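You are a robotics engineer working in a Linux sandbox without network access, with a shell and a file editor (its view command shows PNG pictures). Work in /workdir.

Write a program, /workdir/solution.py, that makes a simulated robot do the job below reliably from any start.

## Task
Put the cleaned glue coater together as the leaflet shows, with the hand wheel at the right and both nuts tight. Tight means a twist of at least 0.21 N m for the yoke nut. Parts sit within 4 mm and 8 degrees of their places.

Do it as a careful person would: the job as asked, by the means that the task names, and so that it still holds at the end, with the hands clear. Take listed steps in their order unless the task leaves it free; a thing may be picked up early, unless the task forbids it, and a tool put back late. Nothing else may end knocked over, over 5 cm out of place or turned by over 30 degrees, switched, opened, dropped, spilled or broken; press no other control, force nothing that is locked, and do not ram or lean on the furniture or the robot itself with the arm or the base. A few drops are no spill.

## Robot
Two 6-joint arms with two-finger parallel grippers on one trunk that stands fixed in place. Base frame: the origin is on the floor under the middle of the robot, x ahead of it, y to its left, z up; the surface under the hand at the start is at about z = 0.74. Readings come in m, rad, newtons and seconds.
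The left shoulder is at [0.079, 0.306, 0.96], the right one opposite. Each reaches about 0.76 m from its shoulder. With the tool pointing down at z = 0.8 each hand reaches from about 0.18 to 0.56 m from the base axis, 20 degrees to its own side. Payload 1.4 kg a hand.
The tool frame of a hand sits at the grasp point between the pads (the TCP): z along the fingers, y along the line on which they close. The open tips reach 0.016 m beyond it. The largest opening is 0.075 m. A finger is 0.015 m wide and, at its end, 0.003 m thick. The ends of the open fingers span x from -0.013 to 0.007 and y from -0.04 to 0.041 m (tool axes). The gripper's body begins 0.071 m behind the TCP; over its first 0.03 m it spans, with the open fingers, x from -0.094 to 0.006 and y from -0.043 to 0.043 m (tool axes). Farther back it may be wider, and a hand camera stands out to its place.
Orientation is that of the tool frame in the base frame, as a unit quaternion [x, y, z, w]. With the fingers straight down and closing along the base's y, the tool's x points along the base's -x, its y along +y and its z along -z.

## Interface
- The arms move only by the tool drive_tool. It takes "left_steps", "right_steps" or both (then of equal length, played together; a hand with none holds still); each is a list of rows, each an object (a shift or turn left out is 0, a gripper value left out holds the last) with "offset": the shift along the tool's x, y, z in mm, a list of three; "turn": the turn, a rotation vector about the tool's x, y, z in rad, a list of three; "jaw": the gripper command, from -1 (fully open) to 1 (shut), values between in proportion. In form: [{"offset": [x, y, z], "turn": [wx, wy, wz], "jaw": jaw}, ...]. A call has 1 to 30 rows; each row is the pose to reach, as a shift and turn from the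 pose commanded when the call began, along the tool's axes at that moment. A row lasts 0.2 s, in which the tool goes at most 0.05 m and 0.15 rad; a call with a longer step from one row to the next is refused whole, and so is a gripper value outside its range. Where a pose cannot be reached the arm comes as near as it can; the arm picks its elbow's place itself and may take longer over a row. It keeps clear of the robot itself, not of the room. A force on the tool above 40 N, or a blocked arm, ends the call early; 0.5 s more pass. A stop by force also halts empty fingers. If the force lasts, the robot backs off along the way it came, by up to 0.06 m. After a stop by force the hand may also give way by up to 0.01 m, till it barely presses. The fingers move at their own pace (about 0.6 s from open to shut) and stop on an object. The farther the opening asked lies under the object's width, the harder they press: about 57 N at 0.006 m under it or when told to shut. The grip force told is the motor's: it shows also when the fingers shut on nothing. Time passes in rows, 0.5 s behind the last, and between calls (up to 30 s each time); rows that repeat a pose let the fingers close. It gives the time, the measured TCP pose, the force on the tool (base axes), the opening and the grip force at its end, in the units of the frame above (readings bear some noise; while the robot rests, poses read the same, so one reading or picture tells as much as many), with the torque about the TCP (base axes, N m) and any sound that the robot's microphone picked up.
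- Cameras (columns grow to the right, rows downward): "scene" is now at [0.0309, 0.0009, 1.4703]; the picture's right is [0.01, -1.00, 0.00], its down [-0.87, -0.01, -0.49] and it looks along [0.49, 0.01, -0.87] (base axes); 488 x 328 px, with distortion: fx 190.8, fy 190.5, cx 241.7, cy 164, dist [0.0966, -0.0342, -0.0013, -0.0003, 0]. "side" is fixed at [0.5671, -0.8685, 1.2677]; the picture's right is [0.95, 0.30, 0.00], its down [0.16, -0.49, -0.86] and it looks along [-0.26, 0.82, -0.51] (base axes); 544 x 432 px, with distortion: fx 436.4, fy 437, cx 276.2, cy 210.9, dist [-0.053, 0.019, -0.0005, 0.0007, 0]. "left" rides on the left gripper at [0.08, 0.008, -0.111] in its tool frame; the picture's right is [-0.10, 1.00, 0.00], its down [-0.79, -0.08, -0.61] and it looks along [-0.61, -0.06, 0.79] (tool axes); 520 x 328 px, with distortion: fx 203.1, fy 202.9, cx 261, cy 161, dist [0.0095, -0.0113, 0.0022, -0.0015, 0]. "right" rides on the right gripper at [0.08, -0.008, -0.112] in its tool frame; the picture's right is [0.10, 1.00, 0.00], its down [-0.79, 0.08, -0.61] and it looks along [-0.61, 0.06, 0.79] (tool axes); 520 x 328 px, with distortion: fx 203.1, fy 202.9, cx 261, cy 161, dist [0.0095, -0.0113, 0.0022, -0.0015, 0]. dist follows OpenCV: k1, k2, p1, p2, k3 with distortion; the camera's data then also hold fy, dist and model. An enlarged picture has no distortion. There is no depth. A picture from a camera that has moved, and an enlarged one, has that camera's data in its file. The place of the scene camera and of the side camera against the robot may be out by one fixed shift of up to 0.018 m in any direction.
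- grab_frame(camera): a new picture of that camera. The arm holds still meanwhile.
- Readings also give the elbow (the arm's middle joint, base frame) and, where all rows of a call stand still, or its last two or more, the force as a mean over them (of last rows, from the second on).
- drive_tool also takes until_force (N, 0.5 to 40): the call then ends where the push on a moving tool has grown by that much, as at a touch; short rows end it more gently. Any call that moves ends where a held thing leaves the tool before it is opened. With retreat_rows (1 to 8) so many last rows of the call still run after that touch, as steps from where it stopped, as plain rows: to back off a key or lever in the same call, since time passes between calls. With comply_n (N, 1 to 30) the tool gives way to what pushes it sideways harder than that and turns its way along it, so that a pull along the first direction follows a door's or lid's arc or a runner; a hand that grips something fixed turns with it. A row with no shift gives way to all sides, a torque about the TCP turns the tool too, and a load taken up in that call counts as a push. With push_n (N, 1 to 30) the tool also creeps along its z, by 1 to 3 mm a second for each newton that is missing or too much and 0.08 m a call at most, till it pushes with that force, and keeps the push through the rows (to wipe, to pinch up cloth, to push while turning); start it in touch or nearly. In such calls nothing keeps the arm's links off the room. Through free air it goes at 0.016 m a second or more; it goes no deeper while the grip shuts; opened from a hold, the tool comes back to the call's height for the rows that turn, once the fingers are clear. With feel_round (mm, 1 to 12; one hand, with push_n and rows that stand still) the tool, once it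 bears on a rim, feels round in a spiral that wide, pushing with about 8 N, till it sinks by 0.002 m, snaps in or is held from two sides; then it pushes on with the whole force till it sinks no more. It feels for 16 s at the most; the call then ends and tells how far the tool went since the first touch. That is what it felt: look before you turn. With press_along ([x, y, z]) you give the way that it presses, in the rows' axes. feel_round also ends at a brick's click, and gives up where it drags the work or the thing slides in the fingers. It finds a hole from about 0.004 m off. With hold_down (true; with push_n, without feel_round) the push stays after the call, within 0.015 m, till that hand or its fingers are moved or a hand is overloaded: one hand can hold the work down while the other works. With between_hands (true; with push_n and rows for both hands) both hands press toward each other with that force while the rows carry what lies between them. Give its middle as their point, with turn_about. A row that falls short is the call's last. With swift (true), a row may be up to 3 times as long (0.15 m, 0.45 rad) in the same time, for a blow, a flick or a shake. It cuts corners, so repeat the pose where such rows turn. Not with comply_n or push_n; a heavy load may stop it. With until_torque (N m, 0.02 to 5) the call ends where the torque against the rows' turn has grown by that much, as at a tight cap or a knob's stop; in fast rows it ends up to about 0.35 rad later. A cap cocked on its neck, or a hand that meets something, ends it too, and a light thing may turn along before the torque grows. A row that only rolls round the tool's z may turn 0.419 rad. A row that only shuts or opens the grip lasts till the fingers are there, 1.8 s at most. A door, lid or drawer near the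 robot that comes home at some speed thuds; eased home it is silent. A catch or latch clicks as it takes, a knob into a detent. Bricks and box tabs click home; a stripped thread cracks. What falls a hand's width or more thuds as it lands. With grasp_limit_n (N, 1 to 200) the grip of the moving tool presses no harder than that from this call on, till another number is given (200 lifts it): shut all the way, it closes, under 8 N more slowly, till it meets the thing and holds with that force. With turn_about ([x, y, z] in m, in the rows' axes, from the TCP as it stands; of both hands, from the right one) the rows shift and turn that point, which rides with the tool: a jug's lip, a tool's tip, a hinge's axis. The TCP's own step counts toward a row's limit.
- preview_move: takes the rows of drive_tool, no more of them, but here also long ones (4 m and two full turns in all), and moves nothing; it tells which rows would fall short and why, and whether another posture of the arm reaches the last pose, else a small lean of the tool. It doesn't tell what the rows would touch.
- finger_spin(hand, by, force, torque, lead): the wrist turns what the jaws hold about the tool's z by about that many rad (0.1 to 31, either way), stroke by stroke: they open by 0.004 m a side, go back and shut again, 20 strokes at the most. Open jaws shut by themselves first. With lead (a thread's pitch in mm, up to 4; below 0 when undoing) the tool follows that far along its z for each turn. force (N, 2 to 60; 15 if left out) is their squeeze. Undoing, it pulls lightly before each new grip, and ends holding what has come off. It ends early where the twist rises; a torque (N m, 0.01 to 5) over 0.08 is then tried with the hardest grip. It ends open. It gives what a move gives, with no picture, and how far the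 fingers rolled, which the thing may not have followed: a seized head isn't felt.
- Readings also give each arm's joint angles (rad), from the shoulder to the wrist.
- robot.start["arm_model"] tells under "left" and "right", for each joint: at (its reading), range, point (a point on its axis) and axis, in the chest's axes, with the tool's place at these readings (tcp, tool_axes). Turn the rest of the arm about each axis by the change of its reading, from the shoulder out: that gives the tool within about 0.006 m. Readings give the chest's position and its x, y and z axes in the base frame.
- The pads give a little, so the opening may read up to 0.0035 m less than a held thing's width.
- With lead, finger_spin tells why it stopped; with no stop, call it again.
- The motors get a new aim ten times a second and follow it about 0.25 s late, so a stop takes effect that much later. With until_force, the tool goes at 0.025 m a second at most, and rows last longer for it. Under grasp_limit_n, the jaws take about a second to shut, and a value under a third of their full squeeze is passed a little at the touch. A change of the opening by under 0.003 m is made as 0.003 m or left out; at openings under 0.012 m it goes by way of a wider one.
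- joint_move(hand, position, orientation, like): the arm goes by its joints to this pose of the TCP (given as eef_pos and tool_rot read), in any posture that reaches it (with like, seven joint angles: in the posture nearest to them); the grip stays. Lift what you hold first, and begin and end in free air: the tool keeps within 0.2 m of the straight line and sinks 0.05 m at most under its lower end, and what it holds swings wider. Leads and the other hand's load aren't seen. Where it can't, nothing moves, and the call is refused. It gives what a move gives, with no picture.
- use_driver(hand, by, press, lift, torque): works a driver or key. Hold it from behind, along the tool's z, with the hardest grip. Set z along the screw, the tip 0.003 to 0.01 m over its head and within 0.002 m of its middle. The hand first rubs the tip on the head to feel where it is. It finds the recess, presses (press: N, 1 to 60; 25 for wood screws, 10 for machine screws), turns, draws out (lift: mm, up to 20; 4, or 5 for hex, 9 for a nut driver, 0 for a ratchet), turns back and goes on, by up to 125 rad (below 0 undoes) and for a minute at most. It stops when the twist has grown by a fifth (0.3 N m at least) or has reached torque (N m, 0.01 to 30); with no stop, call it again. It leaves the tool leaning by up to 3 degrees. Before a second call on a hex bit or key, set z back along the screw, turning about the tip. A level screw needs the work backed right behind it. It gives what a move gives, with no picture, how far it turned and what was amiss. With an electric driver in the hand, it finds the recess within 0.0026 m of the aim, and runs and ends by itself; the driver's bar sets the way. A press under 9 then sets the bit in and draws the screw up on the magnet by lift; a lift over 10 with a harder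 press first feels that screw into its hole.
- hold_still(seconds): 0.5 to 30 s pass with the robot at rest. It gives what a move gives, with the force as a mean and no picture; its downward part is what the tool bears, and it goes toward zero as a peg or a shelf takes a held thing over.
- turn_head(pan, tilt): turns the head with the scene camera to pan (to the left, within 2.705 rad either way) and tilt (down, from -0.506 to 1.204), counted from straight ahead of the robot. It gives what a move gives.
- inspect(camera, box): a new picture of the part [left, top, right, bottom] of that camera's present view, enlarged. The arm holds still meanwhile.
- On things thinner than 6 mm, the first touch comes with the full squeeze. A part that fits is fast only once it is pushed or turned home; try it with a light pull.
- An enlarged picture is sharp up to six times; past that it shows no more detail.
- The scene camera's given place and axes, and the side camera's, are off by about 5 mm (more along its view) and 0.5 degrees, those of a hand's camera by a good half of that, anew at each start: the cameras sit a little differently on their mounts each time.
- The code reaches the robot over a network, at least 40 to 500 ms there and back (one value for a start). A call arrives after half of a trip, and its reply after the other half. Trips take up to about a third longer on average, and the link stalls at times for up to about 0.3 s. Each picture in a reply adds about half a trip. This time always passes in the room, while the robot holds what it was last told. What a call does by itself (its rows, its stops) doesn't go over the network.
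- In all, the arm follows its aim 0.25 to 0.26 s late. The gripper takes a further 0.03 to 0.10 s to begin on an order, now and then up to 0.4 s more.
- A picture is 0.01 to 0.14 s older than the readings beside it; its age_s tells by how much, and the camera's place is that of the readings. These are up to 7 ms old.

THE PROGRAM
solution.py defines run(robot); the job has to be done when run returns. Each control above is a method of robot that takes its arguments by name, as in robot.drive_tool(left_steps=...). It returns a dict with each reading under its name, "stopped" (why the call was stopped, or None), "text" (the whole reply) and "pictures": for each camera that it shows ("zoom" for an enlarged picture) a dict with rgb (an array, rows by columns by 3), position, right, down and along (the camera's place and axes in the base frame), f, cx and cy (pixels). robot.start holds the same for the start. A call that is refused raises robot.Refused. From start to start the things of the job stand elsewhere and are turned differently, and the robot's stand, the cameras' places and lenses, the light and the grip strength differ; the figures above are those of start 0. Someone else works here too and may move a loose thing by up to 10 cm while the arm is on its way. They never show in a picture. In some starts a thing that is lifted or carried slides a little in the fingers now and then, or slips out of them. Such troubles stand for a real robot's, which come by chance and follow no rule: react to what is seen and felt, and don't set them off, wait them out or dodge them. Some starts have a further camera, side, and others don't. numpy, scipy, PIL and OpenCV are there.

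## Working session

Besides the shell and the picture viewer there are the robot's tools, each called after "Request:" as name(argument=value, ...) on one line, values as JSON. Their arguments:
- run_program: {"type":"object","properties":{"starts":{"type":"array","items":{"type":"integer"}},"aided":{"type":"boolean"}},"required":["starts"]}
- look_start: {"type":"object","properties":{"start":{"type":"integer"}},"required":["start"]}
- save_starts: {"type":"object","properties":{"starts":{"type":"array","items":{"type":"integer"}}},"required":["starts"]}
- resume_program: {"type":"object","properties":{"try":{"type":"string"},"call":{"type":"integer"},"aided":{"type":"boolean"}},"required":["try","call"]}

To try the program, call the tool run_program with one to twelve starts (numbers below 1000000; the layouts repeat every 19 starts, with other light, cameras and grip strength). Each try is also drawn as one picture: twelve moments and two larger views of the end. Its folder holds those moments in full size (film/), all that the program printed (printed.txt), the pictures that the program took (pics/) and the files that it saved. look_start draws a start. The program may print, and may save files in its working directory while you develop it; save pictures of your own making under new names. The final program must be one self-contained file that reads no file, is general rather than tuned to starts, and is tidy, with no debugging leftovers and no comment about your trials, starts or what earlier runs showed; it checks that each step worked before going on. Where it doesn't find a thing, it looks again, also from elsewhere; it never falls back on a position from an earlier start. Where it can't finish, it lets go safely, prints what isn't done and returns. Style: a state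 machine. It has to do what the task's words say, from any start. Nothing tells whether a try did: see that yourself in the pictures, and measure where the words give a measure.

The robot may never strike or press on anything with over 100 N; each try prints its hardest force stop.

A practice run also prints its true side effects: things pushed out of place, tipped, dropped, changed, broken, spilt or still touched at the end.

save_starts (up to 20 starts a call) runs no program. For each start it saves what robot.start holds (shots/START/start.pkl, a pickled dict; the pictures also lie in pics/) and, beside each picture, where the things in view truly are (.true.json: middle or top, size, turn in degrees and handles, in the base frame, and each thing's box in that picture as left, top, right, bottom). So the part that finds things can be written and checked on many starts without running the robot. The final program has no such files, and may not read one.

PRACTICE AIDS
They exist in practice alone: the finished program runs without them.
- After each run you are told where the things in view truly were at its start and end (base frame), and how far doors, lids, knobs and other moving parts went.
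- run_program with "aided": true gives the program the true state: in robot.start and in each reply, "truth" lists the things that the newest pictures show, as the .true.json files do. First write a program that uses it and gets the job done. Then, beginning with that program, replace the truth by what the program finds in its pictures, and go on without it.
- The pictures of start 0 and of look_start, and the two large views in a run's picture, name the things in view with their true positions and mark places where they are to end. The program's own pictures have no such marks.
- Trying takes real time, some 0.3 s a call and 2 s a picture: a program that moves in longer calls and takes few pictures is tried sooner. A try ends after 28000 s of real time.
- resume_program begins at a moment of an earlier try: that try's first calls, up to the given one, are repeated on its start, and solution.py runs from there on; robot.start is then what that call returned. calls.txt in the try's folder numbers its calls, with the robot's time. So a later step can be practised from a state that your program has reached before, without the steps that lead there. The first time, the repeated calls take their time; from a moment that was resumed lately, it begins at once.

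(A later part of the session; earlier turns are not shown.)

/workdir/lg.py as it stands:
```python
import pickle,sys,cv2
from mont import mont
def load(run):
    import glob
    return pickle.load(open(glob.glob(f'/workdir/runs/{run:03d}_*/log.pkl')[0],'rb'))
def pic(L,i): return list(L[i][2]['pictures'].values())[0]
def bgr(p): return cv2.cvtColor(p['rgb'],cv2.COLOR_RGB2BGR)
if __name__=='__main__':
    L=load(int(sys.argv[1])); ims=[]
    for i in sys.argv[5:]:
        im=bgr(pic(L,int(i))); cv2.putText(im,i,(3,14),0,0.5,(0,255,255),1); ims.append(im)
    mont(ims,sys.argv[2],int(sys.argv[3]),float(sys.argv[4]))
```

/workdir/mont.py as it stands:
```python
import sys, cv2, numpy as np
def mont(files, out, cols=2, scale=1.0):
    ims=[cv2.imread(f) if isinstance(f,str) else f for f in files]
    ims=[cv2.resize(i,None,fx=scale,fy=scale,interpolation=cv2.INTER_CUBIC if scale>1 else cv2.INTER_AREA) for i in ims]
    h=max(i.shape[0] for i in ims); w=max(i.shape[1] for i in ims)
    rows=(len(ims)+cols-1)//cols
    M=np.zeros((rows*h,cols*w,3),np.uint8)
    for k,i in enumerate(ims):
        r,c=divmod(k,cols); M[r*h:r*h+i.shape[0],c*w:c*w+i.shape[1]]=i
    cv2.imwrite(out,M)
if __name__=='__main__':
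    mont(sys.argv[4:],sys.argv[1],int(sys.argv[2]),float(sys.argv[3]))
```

```bash
cd /workdir; ls; wc -l src/*; cat dev.py; cat notes.sh; ls runs | tail -20
```

```text
bench
body_d.pkl
built.py
cal6.pkl
cal6b.pkl
calib.py
calib2.py
calib3.py
calib4.py
conv.py
det.py
detall.sh
dev.py
ed.py
ex
fit_finger.py
fit_finger2.py
fit_frame.py
fit_parts.py
frame_fit.pkl
grip_view.py
idt.pkl
idt.py
kin.py
lagstat.py
layall.sh
layouts.py
lg.py
meas.py
mkb.py
mont.py
notes.sh
pans.py
pics
refit.py
runs
shapes_p.py
shots
solution.py
src
start0
summ.py
v
view.py
   278 src/a_geom.py
   296 src/b_parts.py
   245 src/c_see.py
   283 src/d_reach.py
   338 src/e_plan.py
   283 src/f_arm.py
   309 src/g_measure.py
   277 src/h_survey.py
   181 src/i_fit.py
   369 src/j_job.py
   104 src/x_dev.py
  2963 total
import glob,sys,pickle,json
_src=''.join(open(f).read() for f in sorted(glob.glob('/workdir/src/[a-z]_*.py')))
open('/workdir/built.py','w').write(_src)
exec(compile(_src,'/workdir/built.py','exec'),globals())
from mont import mont
from lg import load,pic
def draw(view,items,scale=2,screens=(),col=(0,255,255),im=None,crop=None):
    if im is None: im=cv2.resize(cv2.cvtColor(view.rgb,cv2.COLOR_RGB2BGR),None,fx=scale,fy=scale,interpolation=cv2.INTER_CUBIC)
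    allp=[]
    for k,(shape,T) in enumerate(items):
        e=Edges(view,shape,T,list(screens)+[(s,p,-0.15e-3) for j,(s,p) in enumerate(items) if j!=k],most=None)
        for p in e.pixels: cv2.circle(im,tuple(int(round(v*8)) for v in ((p+0.5)*scale-0.5)),6,col,-1,cv2.LINE_AA,3)
        allp+=list(e.pixels)
    if crop and allp:
        a=np.array(allp)*scale; lo=np.maximum(a.min(0)-crop,0).astype(int); hi=(a.max(0)+crop).astype(int)
        im=im[lo[1]:hi[1],lo[0]:hi[0]]
    return im
def tpose(t): return pose(t['centre'],rot(EZ*t['yaw']*DEG))
if __name__=='__main__': open('/workdir/solution.py','w').write(_src.replace('RESUME=None','RESUME=%r'%('/workdir/runs/%s/ck_%s.pkl'%tuple(sys.argv[1:3]) if len(sys.argv)>2 else None)))
#!/bin/bash
# notes.sh RUN FROM TO [pattern]
awk -v a=${2:-0} -v b=${3:-99999} '($1+0>=a && $1+0<=b) || $1+0==0' runs/$1/notes.txt | grep -v "calibrate\|STATE\|  pull\|settled\|  gap" | grep -E "${4:-.}" | sed 's/  */ /g; s/\[ /[/g' | cut -c1-170
016_start18
017_start11
018_start11
019_start11
020_start11
021_start11
022_start11
023_start11
024_start21
024_start22
024_start24
024_start25
024_start26
024_start27
024_start29
024_start31
024_start32
024_start33
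024_start34
024_start35
```

```bash
cd /workdir; cat src/j_job.py
```

```text
# ---------------------------------------------------------------- the job

class State(enum.Enum):
    (SURVEY, CALIBRATE, MAKE_ROOM, PULL, CHOOSE, INSPECT, RAKE, TAKE, SET_DOWN, FIT, CHECK, SCREW,
     RECOVER, SEARCH, FINISH, END) = range(16)


class Job:
    """The state machine.  Each state is a method that returns the next state."""

    PATIENCE = 14

    def __init__(self, robot):
        self.head = Head(robot)
        self.arms = [Arm(robot, hand) for hand in HANDS]
        self.linkages = [arm.linkage for arm in self.arms]
        self.steps = leaflet_steps()
        self.bench = self.thing = self.leg = self.berth = None
        self.calibrated = self.in_doubt = False
        self.detours = self.pulls = 0
        self.slack_nuts = []

    def run(self, state=State.SURVEY):
        while state is not State.END:
            checkpoint(self, state)
            try:
                state = getattr(self, state.name.lower())()
            except Trouble as trouble:
                print(f"{state.name.lower()}: {trouble}")
                note("TROUBLE", trouble)
                self.detours += 1
                if state in (State.FIT, State.TAKE) and not isinstance(trouble, Lost):
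                    self.leg.shun(self.bench, self.thing.kind)
                if state is State.FINISH:
                    state = State.END
                else:
                    state = State.RECOVER if self.detours < self.PATIENCE + 4 else State.FINISH
        self.report()

    @property
    def arm(self):
        return self.arms[self.leg.arm]

    def free_arm(self, index):
        """An arm, once the other one is out of its way."""
        self.arms[1 - index].park(self.bench)
        return self.arms[index]

    def nearer_arm(self, place):
        return self.free_arm(int(np.argmin([norm(place - linkage.shoulder) for linkage in self.linkages])))

    def open_seats(self):
        """The free seats of the leaflet's next step."""
        return next((free for free in ([s for s in step if not s.thing] for step in self.steps) if free), [])

    def survey(self):
        """Finds the frame, the mats, the parts and what else stands in the way."""
        for arm in self.arms:
            arm.rise()
        self.bench = self.head.survey()
        return State.CALIBRATE

    def calibrate(self):
        """Lets each arm learn its errors against the frame."""
        bench = self.bench
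        for arm in self.arms:
            calibrate(arm, bench)
            arm.park(bench)
        if follow_frame(self.head.look(extent(FRAME.shape, bench.frame.T)), bench):
            raise Trouble("the frame has moved")
        self.calibrated, self.berth = True, berth(bench)
        return State.MAKE_ROOM

    def make_room(self):
        """Takes loose parts out of the way on which the frame slides into the arms' reach."""
        bench = self.bench
        if norm(self.berth[:3, 3] - bench.frame.place) > 20 * MM and self.pulls < 3:
            bench.reserved = swept(bench.frame.T, self.berth)
            way = cKDTree(bench.reserved[:, :2])
            blocking = [t for t in bench.loose() if way.query(t.cloud[:, :2])[0].min() < 18 * MM]
            if self.clear_away(blocking):
                return State.TAKE
            if all(way.query(t.cloud[:, :2])[0].min() > 5 * MM for t in blocking):
                return State.PULL
        self.berth, bench.reserved = None, bench.reserved[:0]
        return State.CHOOSE

    def clear_away(self, things):
        """Plans to take one of these things to a free spot; tells whether there is a way."""
        for thing in things:
            legs = plan_aside(self.bench, self.linkages, thing)
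            if legs:
                self.thing, self.leg = thing, legs[0]
                return True
        return False

    def pull(self):
        """Slides the frame, which is too heavy to lift, toward the robot."""
        bench, self.thing = self.bench, self.bench.frame
        self.pulls += 1
        self.leg = plan_pull(bench, self.linkages, self.berth)
        note("PULL", bench.frame.place, self.berth[:3, 3], self.leg and (HANDS[self.leg.arm], self.leg.width, inv(bench.frame.T)[:3] @ self.leg.take[:, 3]))
        if not self.leg or not self.grasp():
            return State.MAKE_ROOM
        arm = self.arm
        start, force = arm.tool, 6.0
        goal = shifted(start, (self.berth[:3, 3] - bench.frame.place) * (1, 1, 0))
        for _ in range(30):
            here = np.r_[arm.tool[:2, 3], start[2, 3]]
            left = goal[:3, 3] - here
            if norm(left) < 4 * MM or force > 27:
                break
            step = unit(left) * min(norm(left), 15 * MM)
            arm.press((pose(here + step, start[:3, :3]), force * unit(left) + 10 * EZ), pace=4 * MM)
            force += 150 * (here + step - arm.tool[:3, 3]) @ unit(left)
            note("  pull", force, mm(step_between(goal, arm.tool)))
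        arm.relax()
        arm.relax()
        self.let_go(arm, self.leg.opening)
        find_frame(arm, bench)
        return State.MAKE_ROOM

    def choose(self):
        """Picks the leaflet's next part and the way to its seat."""
        bench, seats = self.bench, self.open_seats()
        if self.detours > self.PATIENCE or not (seats or self.slack_nuts):
            return State.FINISH
        if self.in_doubt:
            return State.SEARCH
        if self.berth is not None:
            return State.MAKE_ROOM
        if self.slack_nuts:
            return State.SCREW
        loose = bench.loose(seats[0].kind)
        if not loose:
            raise Lost(f"no {seats[0].kind.name} is in sight")
        plans = [(*plan(bench, self.linkages, thing, seats), thing) for thing in loose]
        legs, worth, self.thing = max(plans, key=lambda p: p[1] + 2 * (p[2] is self.thing))
        if legs:
            self.leg = legs[0]
            note("PLAN", self.thing.kind.name, len(legs), HANDS[self.leg.arm], self.leg.width * 1000, worth, np.degrees(np.arccos(-self.leg.take[2, 2])), np.degrees(np.arccos(-self.leg.leave[2, 2])))
            return State.TAKE
        if not self.thing.inspected:
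            return State.INSPECT
        self.detours += 1
        place = self.thing.place
        if min(norm(place - linkage.shoulder) for linkage in self.linkages) > 0.62:
            return State.RAKE
        if self.clear_away([t for t in bench.loose() if 0 < norm(t.place - place) < 0.07 + t.kind.shape.radius]):
            return State.TAKE
        raise Trouble(f"no way is found to bring the {self.thing.kind.name} to its place")

    def inspect(self):
        """Looks at a loose part from close by and from two sides."""
        bench, thing = self.bench, self.thing
        arm, views = self.nearer_arm(thing.place), []
        for _ in tour(arm, bench, thing, 4):
            views.append(arm.look(extent(thing.kind.shape, thing.T), 30 * MM))
            if len(views) == 2:
                break
        found = recognise(views, bench, thing, 30 * MM)
        if found.share < 0.42:
            raise Lost(f"the {thing.kind.name} is not where it was")
        thing.T, thing.inspected = found.T, True
        return State.CHOOSE

    def rake(self):
        """Drags a part that lies out of the fingers' reach nearer, with a fingertip on its top."""
        bench, thing = self.bench, self.thing
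        way = plan_rake(bench, self.linkages, thing)
        if not way:
            raise Trouble(f"the {thing.kind.name} is out of reach")
        arm, touch, drag = self.free_arm(way[0]), way[1], way[2]
        note("RAKE", drag / MM, np.degrees(np.arccos(-touch[2, 2])), arm.linkage.joints(touch))
        arm.opening = 0.0
        arm.travel(bench, shifted(touch, 20 * MM * EZ + 20 * MM * unit(drag)))
        found = recognise([arm.look(extent(thing.kind.shape, thing.T), 15 * MM)], bench, thing, 12 * MM)
        miss = found.T[:3, 3] - thing.place
        if found.share < 0.4 or norm(miss) > 15 * MM:
            raise Lost(f"the {thing.kind.name} is not where it was")
        touch = shifted(touch, miss)
        arm.move(shifted(touch, 14 * MM * EZ), shifted(touch, 5 * MM * EZ), pace=4 * MM)
        arm.settle(shifted(touch, 5 * MM * EZ))
        note("  over", mm(step_between(touch, arm.tool)))
        arm.press((touch, -3 * EZ), pace=2 * MM)
        note("  touch", mm(step_between(touch, arm.tool)))
        arm.press((shifted(touch, drag), 2 * unit(drag) - 3 * EZ), pace=3 * MM)
        note("  dragged", mm(step_between(touch, arm.tool)))
        arm.press((shifted(arm.tool, 25 * MM * EZ), NO_PUSH))
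        thing.T = shifted(found.T, drag / 2)
        return State.INSPECT

    def grasp(self):
        """Looks at the thing from close by and shuts the fingers on it, unless it lies otherwise than planned."""
        bench, thing, leg = self.bench, self.thing, self.leg
        arm, hold = self.free_arm(leg.arm), inv(thing.T) @ leg.take
        arm.opening = leg.opening
        arm.travel(bench, backed(leg.take, STAND_OFF))
        found = measure_loose(arm, bench, thing)
        miss = step_between(thing.T, found)
        thing.T = found
        if norm(miss[:3]) > 8 * MM or norm(miss[3:]) > 8 * DEG:
            self.detours += 0.5
            return False
        goal = thing.T @ hold
        arm.move(backed(goal, 35 * MM), backed(goal, 20 * MM), goal, pace=6 * MM)
        arm.settle(goal)
        note("  settled", mm(step_between(goal, arm.tool)))
        arm.grip = inv(arm.tool) @ thing.T
        arm.grip[1, 3] = inv(hold)[1, 3]
        arm.set_jaws(0.0)
        note("  gap", arm.gap / MM, leg.width / MM)
        arm.held, arm.held_gap = thing, arm.gap
        if abs(arm.gap - leg.width + 1 * MM) > 3.5 * MM:
            self.let_go(arm, leg.opening)
            raise Trouble(f"the {thing.kind.name} does not sit right in the fingers")
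        return True

    def let_go(self, arm, opening):
        if arm.held is self.bench.frame:
            self.bench.move_frame(level(arm.load))
        else:
            arm.held.T, arm.held.inspected = arm.load, False
        arm.held = None
        arm.relax()
        arm.set_jaws(opening)
        if arm.gap < opening - 1.5 * MM:
            arm.set_jaws(arm.gap - 3 * MM)
        arm.withdraw()

    def take(self):
        """Picks the part up and measures it in the fingers."""
        if not self.grasp():
            return State.CHOOSE
        arm = self.arm
        arm.move(shifted(arm.tool, self.leg.start.lift * EZ))
        view = arm.look(extent(self.thing.kind.shape, arm.load), 6 * MM)
        if not measure_grip(arm, self.bench, view, 2 * MM) and arm.gap < 3 * MM:
            raise Trouble(f"the {self.thing.kind.name} is not in the fingers")
        return State.FIT if isinstance(self.leg.goal, SeatStation) else State.SET_DOWN

    def put(self, arm, rest, tool):
        """Sets the held part down in a pose that the tool was to reach."""
        thing = arm.held
        goal = thing.kind.nearest(rest, tool @ arm.grip)
        if thing.kind.axis is not None:
            goal[:3, :3] = swing(tool[:3, :3] @ arm.grip[:3, :3] @ thing.kind.axis,
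                                 goal[:3, :3] @ thing.kind.axis) @ tool[:3, :3] @ arm.grip[:3, :3]
        arm.travel(self.bench, shifted(goal, LIFT * EZ) @ inv(arm.grip))
        measure_grip(arm, self.bench, arm.look(extent(thing.kind.shape, arm.load), 8 * MM), 1.5 * MM)
        arm.press((shifted(goal, -3 * MM * EZ) @ inv(arm.grip), NO_PUSH), pace=5 * MM)
        note("set down", mm(step_between(goal, arm.load)))
        self.let_go(arm, self.leg.opening)
        thing.T = shifted(goal, (thing.place - goal[:3, 3]) * (1, 1, 0))

    def set_down(self):
        self.put(self.arm, self.leg.goal.T, self.leg.leave)
        self.detours += 1
        return State.CHOOSE

    def fit(self):
        """Brings the held part into its seat and lets go of it."""
        fitting = Fitting(self.arm, self.bench, self.leg)
        fitting.enter()
        fitting.lower()
        self.let_go(self.arm, self.leg.width + fitting.seat.spare)
        return State.CHECK

    def check(self):
        """Looks whether the part that was let go sits in its seat."""
        bench, thing, seat = self.bench, self.thing, self.leg.goal.seat
        seat.tries += 1
        T = find_in_seat(self.arm, bench, thing, seat)
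        if T is None:
            raise Lost(f"the {thing.kind.name} does not show in its seat")
        if seat.off(inv(bench.frame.T) @ T) >= 1:
            note("NOT SEATED")
            thing.T, thing.inspected = T, True
            self.detours += 1
            return State.CHOOSE
        thing.seat, seat.thing, self.detours = seat, thing, 0
        thing.T = shifted(thing.T, (T[:3, 3] - thing.place) * (0.6, 0.6, 1 if thing.kind is NUT else 0.6))
        if thing.kind is NUT:
            self.slack_nuts = [seat] + [t.seat for t in bench.things if t.kind is NUT and t.seat and t is not thing]
        return State.CHOOSE

    def screw(self):
        """Tightens a nut; the first one is tried again after the second."""
        seat = self.slack_nuts[0]
        strokes = plan_strokes(self.bench, self.linkages, seat)
        if not strokes:
            raise Trouble("no arm can turn the nut")
        note("STROKES", strokes[0], len(strokes[1]), np.degrees(np.arccos(-strokes[1][0, 2, 2])))
        Screwing(self.free_arm(strokes[0]), self.bench, seat, strokes[1]).tighten()
        self.slack_nuts.pop(0)
        return State.CHOOSE

    def recover(self):
        """Empties the hands and takes them clear of the work."""
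        if not self.calibrated:
            return State.SURVEY
        self.in_doubt = True
        for arm in self.arms:
            if np.abs(arm.q - arm.PARKED).max() > 0.2:
                self.empty(arm)
        return State.CHOOSE

    def empty(self, arm):
        """Sets down what a hand still holds, and draws the hand back."""
        bench, thing = self.bench, arm.held
        arm.relax()
        if thing is bench.frame:
            return self.let_go(arm, self.leg.opening)
        if thing and arm.gap < 3 * MM:
            view = arm.look(extent(thing.kind.shape, arm.load), 8 * MM)
            if self.leg.width > 6 * MM or not measure_grip(arm, bench, view, 2 * MM):
                bench.things.remove(thing)
                thing = arm.held = None
        if not thing:
            if arm.opening < arm.gap - 3 * MM:
                arm.set_jaws(min(arm.gap + 12 * MM, WIDEST))
            return arm.withdraw(35 * MM)
        lift = bench.frame.place[2] + STUD_TOP * MM + 10 * MM if bench.in_frame(arm.load) else TABLE_Z + LIFT
        arm.press((shifted(arm.tool, max(lift - thing.kind.lowest(arm.load), 0) * EZ), NO_PUSH), pace=5 * MM)
        measure_grip(arm, bench, arm.look(extent(thing.kind.shape, arm.load), 10 * MM), 3 * MM)
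        rest = plan_release(bench, arm.linkage, thing, arm.grip, self.leg.opening)
        if not rest:
            raise Trouble(f"there is no place to set the {thing.kind.name} down")
        self.put(arm, *rest)

    def search(self):
        """Looks over the bench anew with the head and, for a part that it does not see, with the hands."""
        bench = self.bench
        for arm in self.arms:
            arm.park(bench)
        view = self.head.look(WORK_AREA.corners)
        if follow_frame(view, bench) and len(bench.assembly()) == 1:
            self.berth, self.pulls = berth(bench), 0
        review(view, bench)
        self.in_doubt, seats = False, self.open_seats()
        around = apply(bench.frame.T, np.array([(0, 0.1, 0), (0, -0.1, 0), (0.13, 0, 0), (-0.13, 0, 0)]))
        for place in [*around, *(apply(T, (x, 0, 0)) for T in bench.mats for x in (-0.1, 0.12))]:
            if not seats or bench.loose(seats[0].kind):
                break
            arm, probe = self.nearer_arm(place), Thing(SLEEVE, pose(place + 0.02 * EZ))
            for _ in tour(arm, bench, probe, 1):
                Scan(arm.look(place[None], 0.12), bench).add_missing()
        return State.CHOOSE

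    def finish(self):
        """Leaves both hands empty and clear of the work."""
        for arm in self.arms if self.bench else ():
            if arm.held:
                below = self.bench.height_of(arm.held.kind, arm.load) if arm.held is not self.bench.frame else 0
                for _ in range(int(below / (5 * MM)) + 2):
                    height = arm.tool[2, 3]
                    arm.press((shifted(arm.tool, -5 * MM * EZ), NO_PUSH))
                    if height - arm.tool[2, 3] < 1.5 * MM:
                        break
                self.let_go(arm, self.leg.opening)
            arm.park(self.bench)
        return State.END

    def report(self):
        missing = [seat.kind.name for step in self.steps for seat in step if not seat.thing]
        missing += ["tightening a nut"] * len(self.slack_nuts)
        print("Not done: " + ", ".join(missing) if missing else "The glue coater is together and both nuts are tight.")
```

```bash
cd /workdir; cat src/f_arm.py src/i_fit.py
```

```text
# ---------------------------------------------------------------- moving an arm

NO_PUSH = np.zeros(3)


class Trouble(Exception):
    """A step did not go as it should."""


class Lost(Trouble):
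    """A thing is not where it was."""


class NoWay(Trouble):
    """The arm cannot get where it should go; nothing has moved."""


def box_round(camera, points, margin):
    """The part of a camera's picture that shows these points with a margin (m)."""
    pixels, depth = camera.project(points)
    spare = (margin * camera.f / depth)[:, None] * (1 + ((pixels - camera.centre) / camera.f) ** 2)
    low, high = (np.clip(p, 0, camera.size) for p in ((pixels - spare).min(0), (pixels + spare).max(0)))
    half = camera.size * max(((high - low) / camera.size).max(), 1 / 6) / 2
    middle = np.clip((low + high) / 2, half, camera.size - half)
    return [int(round(v)) for v in np.r_[middle - half, middle + half]]


class Arm:
    """An arm with soft, rubbing joints, its gripper and its camera.

    Poses are true ones.  The aims sent to the robot lie beyond them by what
    friction and loads take away.
    """

    STIFFNESS = np.array([80.0, 80.0, 80.0, 10.0, 10.0, 10.0])
    LAG = np.array([[-4.5, -17, -16, -13, -12, -10], [4, 19, 10, 13, 11, 9]]) * 1e-3
    PARKED = np.array([-1.05, -0.25, 1.85, 1.05, np.pi / 2, 0.0])

    def __init__(self, robot, hand):
        self.robot, self.hand = robot, hand
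        self.linkage = Linkage(hand)
        self.lag = self.LAG.copy()
        self.opening = WIDEST
        self.held = self.grip = self.aim = None
        self.push, self.held_gap = NO_PUSH, 0.0
        self._read(robot.start)
        self.camera = View(robot.start["pictures"][hand])
        self.mount = self.read_mount = inv(self.linkage.read_tool(self.q)) @ self.camera.T

    def _read(self, reply):
        self.q = np.delete(np.array(reply[self.hand + "_joint angles"], float), 2)
        self.gap = float(reply[self.hand + "_finger_gap"])
        self.text = reply["text"]
        self.stopped = reply["stopped"] or ("out of reach" if "hand out of reach" in self.text else None)

    @property
    def tool(self):
        return self.linkage.tool(self.q)

    @property
    def load(self):
        """Pose of the held part."""
        return self.tool @ self.grip

    def call(self, control, **arguments):
        """Calls one of the robot's own routines, which leave the commanded pose unknown."""
        self.aim, self.push = None, NO_PUSH
        try:
            self._read(getattr(self.robot, control)(hand=self.hand, **arguments))
        except self.robot.Refused as refusal:
            raise Trouble(f"{control} was refused: {refusal}")

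    def _take_over(self):
        """Makes the commanded pose a known one."""
        aim = self.q + self.lag.mean(0) + self._yielding(self.q, NO_PUSH)
        T = self.linkage.read_tool(aim)
        self.call("joint_move", position=T[:3, 3].tolist(),
                  orientation=Rotation.from_matrix(T[:3, :3]).as_quat().tolist())
        self.aim = aim

    def _rows(self, aims):
        """Splits a series of joint aims into calls whose rows keep the limits."""
        aims = np.vstack([self.aim, aims])
        while True:
            tools = self.linkage.read_tool(aims)
            steps = inv(tools[:-1]) @ tools[1:]
            long = np.flatnonzero((np.linalg.norm(steps[:, :3, 3], axis=1) > 0.048)
                                  | (np.trace(steps, axis1=1, axis2=2) < 2 + 2 * np.cos(0.145)))
            if not len(long):
                return [aims[k:k + 30] for k in range(1, len(aims), 30)]
            aims = np.insert(aims, long + 1, (aims[long] + aims[long + 1]) / 2, axis=0)

    def _drive(self, aims, **options):
        if self.aim is None:
            self._take_over()
        low, high = LIMITS[:, 0] + 0.004, LIMITS[:, 1] - 0.004
        low[2] = CRANK + 0.04
        jaw = float(np.clip(1 - 2 * self.opening / WIDEST, -1, 1))
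        for part in self._rows(np.clip(aims, low, high)):
            back = inv(self.linkage.read_tool(self.aim))
            steps = back @ self.linkage.read_tool(part)
            rows = [{"offset": (T[:3, 3] / MM).tolist(), "turn": rotvec(T).tolist(), "jaw": jaw} for T in steps]
            try:
                self._read(self.robot.drive_tool(**{self.hand + "_steps": rows}, **options))
            except self.robot.Refused as refusal:
                raise Trouble(f"a move was refused: {refusal}")
            self.aim = part[-1]
            if self.stopped:
                self.aim = None
                raise Trouble(f"the {self.hand} arm was stopped: {self.stopped}")
            if self.held and self.gap < self.held_gap - 4 * MM:
                self.held_gap = self.gap
                raise Trouble(f"the {self.held.kind.name} has slipped")

    def _yielding(self, q, push):
        """How far the joints give under the held part's weight and a push (N) through it."""
        T = self.linkage.read_tool(q)
        if self.held:
            push, T = push + 9.81 * self.held.kind.mass * EZ, T @ self.grip
        return self.linkage.jacobian(q, T[:3, 3])[:3].T @ push / self.STIFFNESS if push.any() else 0.0

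    def follow(self, path, pushes=None):
        """Takes the joints through a row of angles each; without pushes it learns their lag."""
        if self.aim is None:
            self._take_over()
        around = np.vstack([self.q, path, path[-1]])
        moving = np.ptp(around, axis=0) > 2e-3
        way, since, aims = np.zeros(6), self.q, []
        for k, q in enumerate(path):
            ahead = around[k + 2] - around[k]
            new = np.where(moving & (np.abs(ahead) > 3e-4), np.sign(ahead), way)
            since, way = np.where(new != way, around[k], since), new
            give = self._yielding(q, NO_PUSH if pushes is None else pushes[k])
            aims.append(q + self.lag.mean(0) + way * (self.lag[1] - self.lag[0]) / 2 + give)
        self.push = NO_PUSH if pushes is None else pushes[-1]
        self._drive(aims + aims[-1:])
        if pushes is None:
            if norm(self.linkage.tool(path[-1])[:3, 3] - self.tool[:3, 3]) > 15 * MM:
                raise Trouble(f"something is in the {self.hand} arm's way")
            short = np.clip(path[-1] - self.q, -0.012, 0.012) * (way * (path[-1] - since) > 3e-3)
            self.lag += short * np.where(np.array([[-1], [1]]) == way, 0.55, 0.2)
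            self.lag = np.clip(self.lag, self.LAG - 0.022, self.LAG + 0.022)

    def _line(self, poses, pace, least):
        """Joint angles along straight lines through the poses, and how far along each row is."""
        way, along = [], []
        for k, (A, B) in enumerate(zip([self.tool, *poses], poses)):
            step = step_between(A, B)
            count = int(max(norm(step[:3]) / pace, 0.15 * norm(step[3:]) / pace, least[k])) + 1
            way += [nudged(A, step * (n + 1) / count) for n in range(count)]
            along += [k + (n + 1) / count for n in range(count)]
        path = self.linkage.joints(np.array(way))
        if self.linkage.slack(path).min() < min(-0.035, self.linkage.slack(self.q) - 0.01):
            raise NoWay(f"the {self.hand} arm cannot reach where it should go")
        return path, along

    def move(self, *poses, pace=8 * MM):
        """Moves the tool through free air, along straight lines through the poses."""
        self.follow(self._line(poses, pace, [0] * len(poses))[0])

    def press(self, *stages, pace=3 * MM):
        """Moves the tool where it may touch; each stage is a pose and the push (N) to have there."""
        pushes = np.vstack([self.push] + [push for _, push in stages])
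        path, along = self._line([T for T, _ in stages], pace, np.linalg.norm(np.diff(pushes, axis=0), axis=1))
        self.follow(path, np.transpose([np.interp(along, range(len(pushes)), p) for p in pushes.T]))

    def relax(self):
        """Stops pressing, and stays where it is."""
        self.press((self.tool, NO_PUSH))

    def settle(self, T, within=1.2 * MM):
        """Works off what a move has left between the tool and a pose."""
        for _ in range(3):
            miss = step_between(self.tool, T)
            if norm(miss[:3]) < within and norm(miss[3:]) < within / 0.08:
                break
            self.move(T)

    def set_jaws(self, opening, limit=200):
        """Moves the fingers, which press with the limit (N) at most."""
        self.opening = opening
        if self.aim is None:
            self._take_over()
        self._drive([self.aim] * 3, grasp_limit_n=limit)

    def twist(self, point, way):
        """The torque about the upright through a point that the joints' give tells, after a move this way."""
        given = self.aim - self.q - self.lag.mean(0) - way * (self.lag[1] - self.lag[0]) / 2
        noise = np.array([0.4, 0.6, 0.6, 0.05, 0.05, 0.04])
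        slopes = self.linkage.jacobian(self.q, self.linkage.read_tool(self.q)[:3] @ inv(self.tool) @ np.r_[point, 1])
        slopes = slopes / noise
        known = np.diag(np.array([5.0, 5.0, 5.0, 0.15, 0.15, 1.0]) ** -2)
        return np.linalg.solve(slopes @ slopes.T + known, slopes @ (given * self.STIFFNESS / noise))[5]

    def look(self, points, margin):
        """An enlarged picture of these points."""
        self.camera.T = self.tool @ self.mount
        picture = self.robot.inspect(camera=self.hand, box=box_round(self.camera, points, margin))
        picture = picture["pictures"]["zoom"]
        self.q = self.linkage.read_joints(camera_pose(picture) @ inv(self.read_mount))
        return View(picture, self.tool @ self.mount, gripper_screens(self.tool, self.gap))

    def _room(self, bench, path, cloud, tree, wanted):
        """The least room that gripper, arm and held part have at each row of a path."""
        tools = self.linkage.tool(np.asarray(path))
        gap = self.gap if self.held else max(self.gap, self.opening)
        apart, above = bench.clearance(self.linkage, tools, gap, cloud)
        if wanted > Field.FAR:
            apart = np.where(apart < Field.FAR - MM, apart, tree.query(gripper_corners(tools, gap))[0].min(1))
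        room = np.minimum(apart, above)
        if self.held:
            points = self.held.kind.cloud[::max(1, len(self.held.kind.cloud) // 250)]
            points = np.array([apply(T @ self.grip, points) for T in tools])
            apart = tree.query(points, distance_upper_bound=0.03)[0] - 2 * MM
            room = np.minimum(room, np.minimum(apart, points[..., 2] - bench.ground(points)).min(1))
        return room

    def _lifted(self, q, height, tuck):
        """A posture like q with the tool at least so high, and drawn toward the shoulder."""
        T = self.linkage.tool(q)
        inward = unit((self.linkage.shoulder - T[:3, 3]) * (1, 1, 0))
        q = self.linkage.joints(shifted(T, max(height - T[2, 3], 0) * EZ + tuck * inward))
        return np.clip(q, LIMITS[:, 0] + (0.05, 0.05, CRANK + 0.2, 0.05, 0.05, 0.05), LIMITS[:, 1] - 0.05)

    def _spaced(self, postures):
        """Rows of joint angles that lead through the postures, slower at both ends."""
        path = [postures[0]]
        for a, b in zip(postures, postures[1:]):
            step = step_between(self.linkage.read_tool(a), self.linkage.read_tool(b))
            size = max(norm(step[:3]) / 0.028, np.abs(b - a).max() / 0.11)
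            path += list(np.linspace(a, b, int(np.ceil(size)) + 1)[1:])
        if len(path) > 1:
            path[1:1] = [0.65 * path[0] + 0.35 * path[1]]
            path[-1:-1] = [path[-1] + share * (path[-2] - path[-1]) for share in (0.45, 0.15)]

    def route(self, bench, goal, wanted=22 * MM):
        """The lowest way to a posture that keeps the wanted room, or else the roomiest."""
        cloud = bench.cloud([self.held])
        tree = cKDTree(cloud[::2], balanced_tree=False)
        ends = self._room(bench, [self.q, goal], cloud, tree, wanted) - 1.5 * MM
        places = [self.linkage.tool(q)[:3, 3] for q in (self.q, goal)]
        best, least = None, -np.inf
        for tuck, height in itertools.product((0, 0.06, 0.14), (0, 0.84, 0.88, 0.92, 0.96, 1.0, 1.05)):
            ups = [[self._lifted(q, height, t) for t in (0, tuck)] for q in (self.q, goal)]
            path = self._spaced([self.q, *ups[0], *ups[1][::-1], goal])
            tips = self.linkage.tool(path)[:, :3, 3]
            need = np.min([end + 0.25 * np.linalg.norm(tips - p, axis=1) for end, p in zip(ends, places)], 0)
            spare = (self._room(bench, path, cloud, tree, wanted) - np.minimum(need, wanted)).min()
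            if spare > least:
                best, least = path, spare
            if least >= 0:
                break
        if least < -0.6 * wanted:
            raise NoWay(f"the {self.hand} arm finds no free way")
        return best

    def travel(self, bench, T):
        if norm(T[:3, 3] - self.tool[:3, 3]) > 0.06 or angle_between(T, self.tool) > 20 * DEG:
            self.linkage.drift = np.eye(4)
        self.follow(self.route(bench, self.linkage.joints(T)))

    def rise(self):
        """Parks the arm by a way high above the table."""
        self.follow(self._spaced([self.q, self._lifted(self.q, 1.02, 0), self.PARKED]))

    def park(self, bench):
        self.linkage.drift = np.eye(4)
        if np.abs(self.q - self.PARKED).max() > 0.2:
            try:
                self.follow(self.route(bench, self.PARKED))
            except NoWay:
                self.rise()

    def withdraw(self, by=STAND_OFF):
        """Takes the empty fingers back the way they came, or else upward."""
        for T in (backed(self.tool, by), shifted(backed(self.tool, by / 2), by / 2 * EZ), backed(self.tool, by / 2)):
            try:
                return self.move(T)
            except NoWay:
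                continue


# ---------------------------------------------------------------- fitting a part

class Fitting:
    """A held part on its way into a seat.  Heights count from the seat; axes are the frame's."""

    def __init__(self, arm, bench, leg):
        self.arm, self.bench, self.seat = arm, bench, leg.goal.seat
        self.drop = leg.goal.drop_for(leg.leave)
        self.at = self.seat.home(inv(bench.frame.T) @ leg.leave @ arm.grip)
        if self.seat.kind is SLEEVE:
            pins = [apply(inv(bench.frame.T), t.place) for t in bench.things if t.kind is UPPER]
            self.at[:2, 3] = min(pins, key=lambda pin: norm(pin - self.at[:3, 3]))[:2]
        self.foot = np.r_[self.at[:2, 3], self.seat.kind.lowest(self.at)]

    def over(self, height, shift=(0, 0), lean=(0, 0)):
        """The tool pose that holds the part so high, shifted and leaning."""
        leaning = about(self.foot, rot(np.r_[lean, 0])) @ self.at
        return self.bench.frame.T @ shifted(leaning, np.r_[shift, height]) @ inv(self.arm.grip)

    def push(self, x, y, z):
        return self.bench.frame.T[:3, :3] @ (x, y, z)

    @property
    def offset(self):
        """Where the part's foot is, from its place in the seat."""
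        return apply(inv(self.bench.frame.T) @ self.arm.load @ inv(self.at), self.foot) - self.foot

    def look(self, spread):
        """Measures the part in the fingers, and the frame."""
        arm, bench = self.arm, self.bench
        views = [arm.look(extent(self.seat.kind.shape, arm.load), 10 * MM)]
        measure_grip(arm, bench, views[0], 1 * MM)
        if not sight_frame(arm, bench, views, spread):
            raise Trouble("the frame does not show where it was")

    def approaches(self):
        """The shifts and leans in which the gripper has room at the mouth, the larger leans first."""
        arm, seat = self.arm, self.seat
        cloud, ways = self.bench.cloud([arm.held]), []
        for size, corner in itertools.product((1, 0.6, 0.25), np.array([(1, 1), (-1, -1), (1, -1), (-1, 1)])):
            aside, lean = seat.aside * corner, seat.lean * corner[::-1] * size
            tools = np.array([self.over(seat.mouth + h * MM, aside * s, lean) for h, s in ((6, 1), (0, 1), (-3, 0))])
            apart = self.bench.clearance(arm.linkage, tools, arm.gap, cloud)[0].min()
            slack = arm.linkage.slack(arm.linkage.joints(tools)).min()
            if apart > 1.5 * MM and slack > 0.02 and not any(np.allclose(aside, w[0]) for w in ways):
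                ways.append((aside, lean))
        return ways or [(seat.aside * s, (0, 0)) for s in SIDES]

    def peck(self, shift):
        """Lowers the part straight onto its guides."""
        arm, mouth = self.arm, self.seat.mouth
        hover = self.over(mouth + 3.5 * MM, shift)
        arm.move(hover, pace=2 * MM)
        arm.settle(hover, 0.8 * MM)
        a = self.offset
        arm.press((self.over(mouth - 2 * MM, shift), NO_PUSH),
                  (self.over(max(mouth - 9 * MM, self.drop - 2 * MM), shift), NO_PUSH), pace=1 * MM)
        note("  peck", shift / MM, *[(v - mouth * EZ) / MM for v in (a, self.offset)])

    def catch(self, aside, lean):
        """Sets the part on its guides, slides it till an edge catches, and rights it."""
        arm, mouth = self.arm, self.seat.mouth
        x, y = -np.sign(aside) * self.seat.shove
        hover = self.over(mouth + 6 * MM, aside, lean)
        arm.move(self.over(mouth + 9 * MM), hover, pace=4 * MM)
        arm.settle(hover)
        arm.press((self.over(mouth - 3 * MM, aside, lean), NO_PUSH), pace=2 * MM)
        arm.press((self.over(mouth - 3 * MM, -aside / 3, lean), self.push(x, y, -1)), pace=1 * MM)
        arm.press((self.over(mouth - 4 * MM, -aside / 3), self.push(x / 2, y / 2, -2)),
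                  (self.over(max(mouth - 14 * MM, self.drop - 3 * MM)), NO_PUSH))
        note("  catch", aside / MM, np.array(lean) / DEG, (self.offset - mouth * EZ) / MM)

    def enter(self):
        """Brings the part from above into its guides."""
        arm, seat = self.arm, self.seat
        deep = min(0.55 * seat.mouth, 4 * MM)
        arm.travel(self.bench, self.over(seat.clear))
        self.look(2.5 * MM)
        arm.move(self.over(seat.mouth + 9 * MM))
        for attempt in range(24):
            if attempt % 2 == 0:
                self.look(1 * MM)
            catches, pecks = divmod(attempt, seat.pecks + 1)
            if pecks < seat.pecks:
                self.peck(min(0.35 * attempt, 1.4) * MM * rot(2.4 * attempt * EZ)[0, :2])
            else:
                ways = self.approaches()
                self.catch(*ways[(seat.tries + catches) % len(ways)])
            if seat.mouth - self.offset[2] > deep - 1.5 * MM:
                arm.relax()
                self.look(1.5 * MM)
                note("  depth", (self.offset - seat.mouth * EZ) / MM, mm(step_between(self.bench.frame.T @ self.at, arm.load))[3:])
                if seat.mouth - self.offset[2] > deep and norm(self.offset[:2]) < 4.5 * MM:
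                    return
            arm.press((self.over(seat.mouth + 7 * MM, self.offset[:2]), NO_PUSH))
        raise Trouble(f"the {seat.kind.name} does not go in")

    def lower(self):
        """Takes the part down its guides to where it is let go."""
        arm, seat = self.arm, self.seat
        for force in (1, 2):
            if self.offset[2] > self.drop + 1.7 * force * MM:
                out = self.push(seat.outward * force, 0, 0)
                arm.press((self.over(min(self.offset[2], self.drop + 9 * MM)), out),
                          (self.over(self.drop - 1 * MM), out - 1.5 * force * EZ * (self.drop == 0)), pace=3 * MM)
                note("  down", self.drop / MM, self.offset / MM)
                arm.relax()


class Screwing:
    """A nut on its stud, and the strokes in which an arm turns it."""

    PITCH = 1.25 * MM
    TIGHT = 0.45

    def __init__(self, arm, bench, seat, tools):
        self.arm, self.bench, self.nut, self.tools = arm, bench, seat.thing, tools
        self.home = bench.frame.T @ seat.at
        self.height = self.nut.place[2] - self.home[2, 3]
        self.advance = self.PITCH * (len(tools) - 1) * STROKE_STEP / (2 * np.pi)
        self.running = [0.12]

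    def path(self):
        return self.arm.linkage.joints(shifted(self.tools, max(self.height, 0) * EZ))

    def look(self):
        """Measures how high the nut stands."""
        arm, bench, nut = self.arm, self.bench, self.nut
        nut.T = shifted(self.home, self.height * EZ)
        views = [arm.look(extent(NUT.shape, nut.T), 10 * MM)]
        if sight_frame(arm, bench, views, 2 * MM):
            known = prior((0.6 * MM, 0.6 * MM, 2 * MM), 1 * DEG)
            found = fit(views[:1], [(NUT.shape, ALONE)], nut.T, known, 5 * MM, screens_near(bench, nut))
            note("nut", found.share, (found.T[2, 3] - self.home[2, 3]) / MM)
            if found.share > 0.3:
                self.height = found.T[2, 3] - self.home[2, 3]

    def turn(self, path, first, last):
        """Turns the gripped nut along a part of the stroke; gives the torque beyond that of free running."""
        self.arm.follow(path[first + 1:last + 1], np.tile(-EZ, (last - first, 1)))
        return -self.arm.twist(self.nut.place, np.sign(path[last] - path[last - 1])) - np.median(self.running)

    def stroke(self):
        """Grips the nut and turns it, near its seat in small steps; tells whether it is tight."""
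        arm, path = self.arm, self.path()
        arm.set_jaws(0.0)
        if not 25 * MM < arm.gap < 31 * MM:
            raise Trouble("the nut is not between the fingers")
        at, torque, free = 0, 0.0, int((self.height - 0.9 * MM) / self.advance * (len(path) - 1))
        while at < len(path) - 1 and torque < self.TIGHT:
            until = min(at + 1 if torque > 0.15 else max(free, at + 2), len(path) - 1)
            at, torque = until, self.turn(path, at, until)
            note("  turn", at, torque, self.height / MM, mm(step_between(arm.linkage.tool(path[at]), arm.tool)))
        if free >= at and torque < 0.2:
            self.running.append(torque + np.median(self.running))
        arm.set_jaws(STROKE_OPENING)
        self.height -= self.advance * at / (len(path) - 1)
        return at, torque >= self.TIGHT

    def tighten(self):
        """Runs the nut down and makes it tight."""
        arm, at = self.arm, len(self.tools) // 2
        arm.opening = STROKE_OPENING
        arm.travel(self.bench, backed(shifted(self.tools[at], self.height * EZ), 40 * MM))
        self.look()
        arm.move(shifted(self.tools[at], self.height * EZ))
        turned = 0.0
        for count in itertools.count(1):
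            arm.follow(np.vstack([self.path()[at::-1], self.path()[0]]))
            at, tight = self.stroke()
            turned += self.advance
            if tight or count % 3 == 0 or self.height < 2.5 * MM:
                self.look()
            if tight and self.height < 2 * MM or turned > 20 * MM:
                break
        arm.move(backed(arm.tool, STAND_OFF))
        self.nut.T = shifted(self.home, max(self.height, 0) * EZ)
        if not tight:
            raise Trouble("a nut does not get tight")
```

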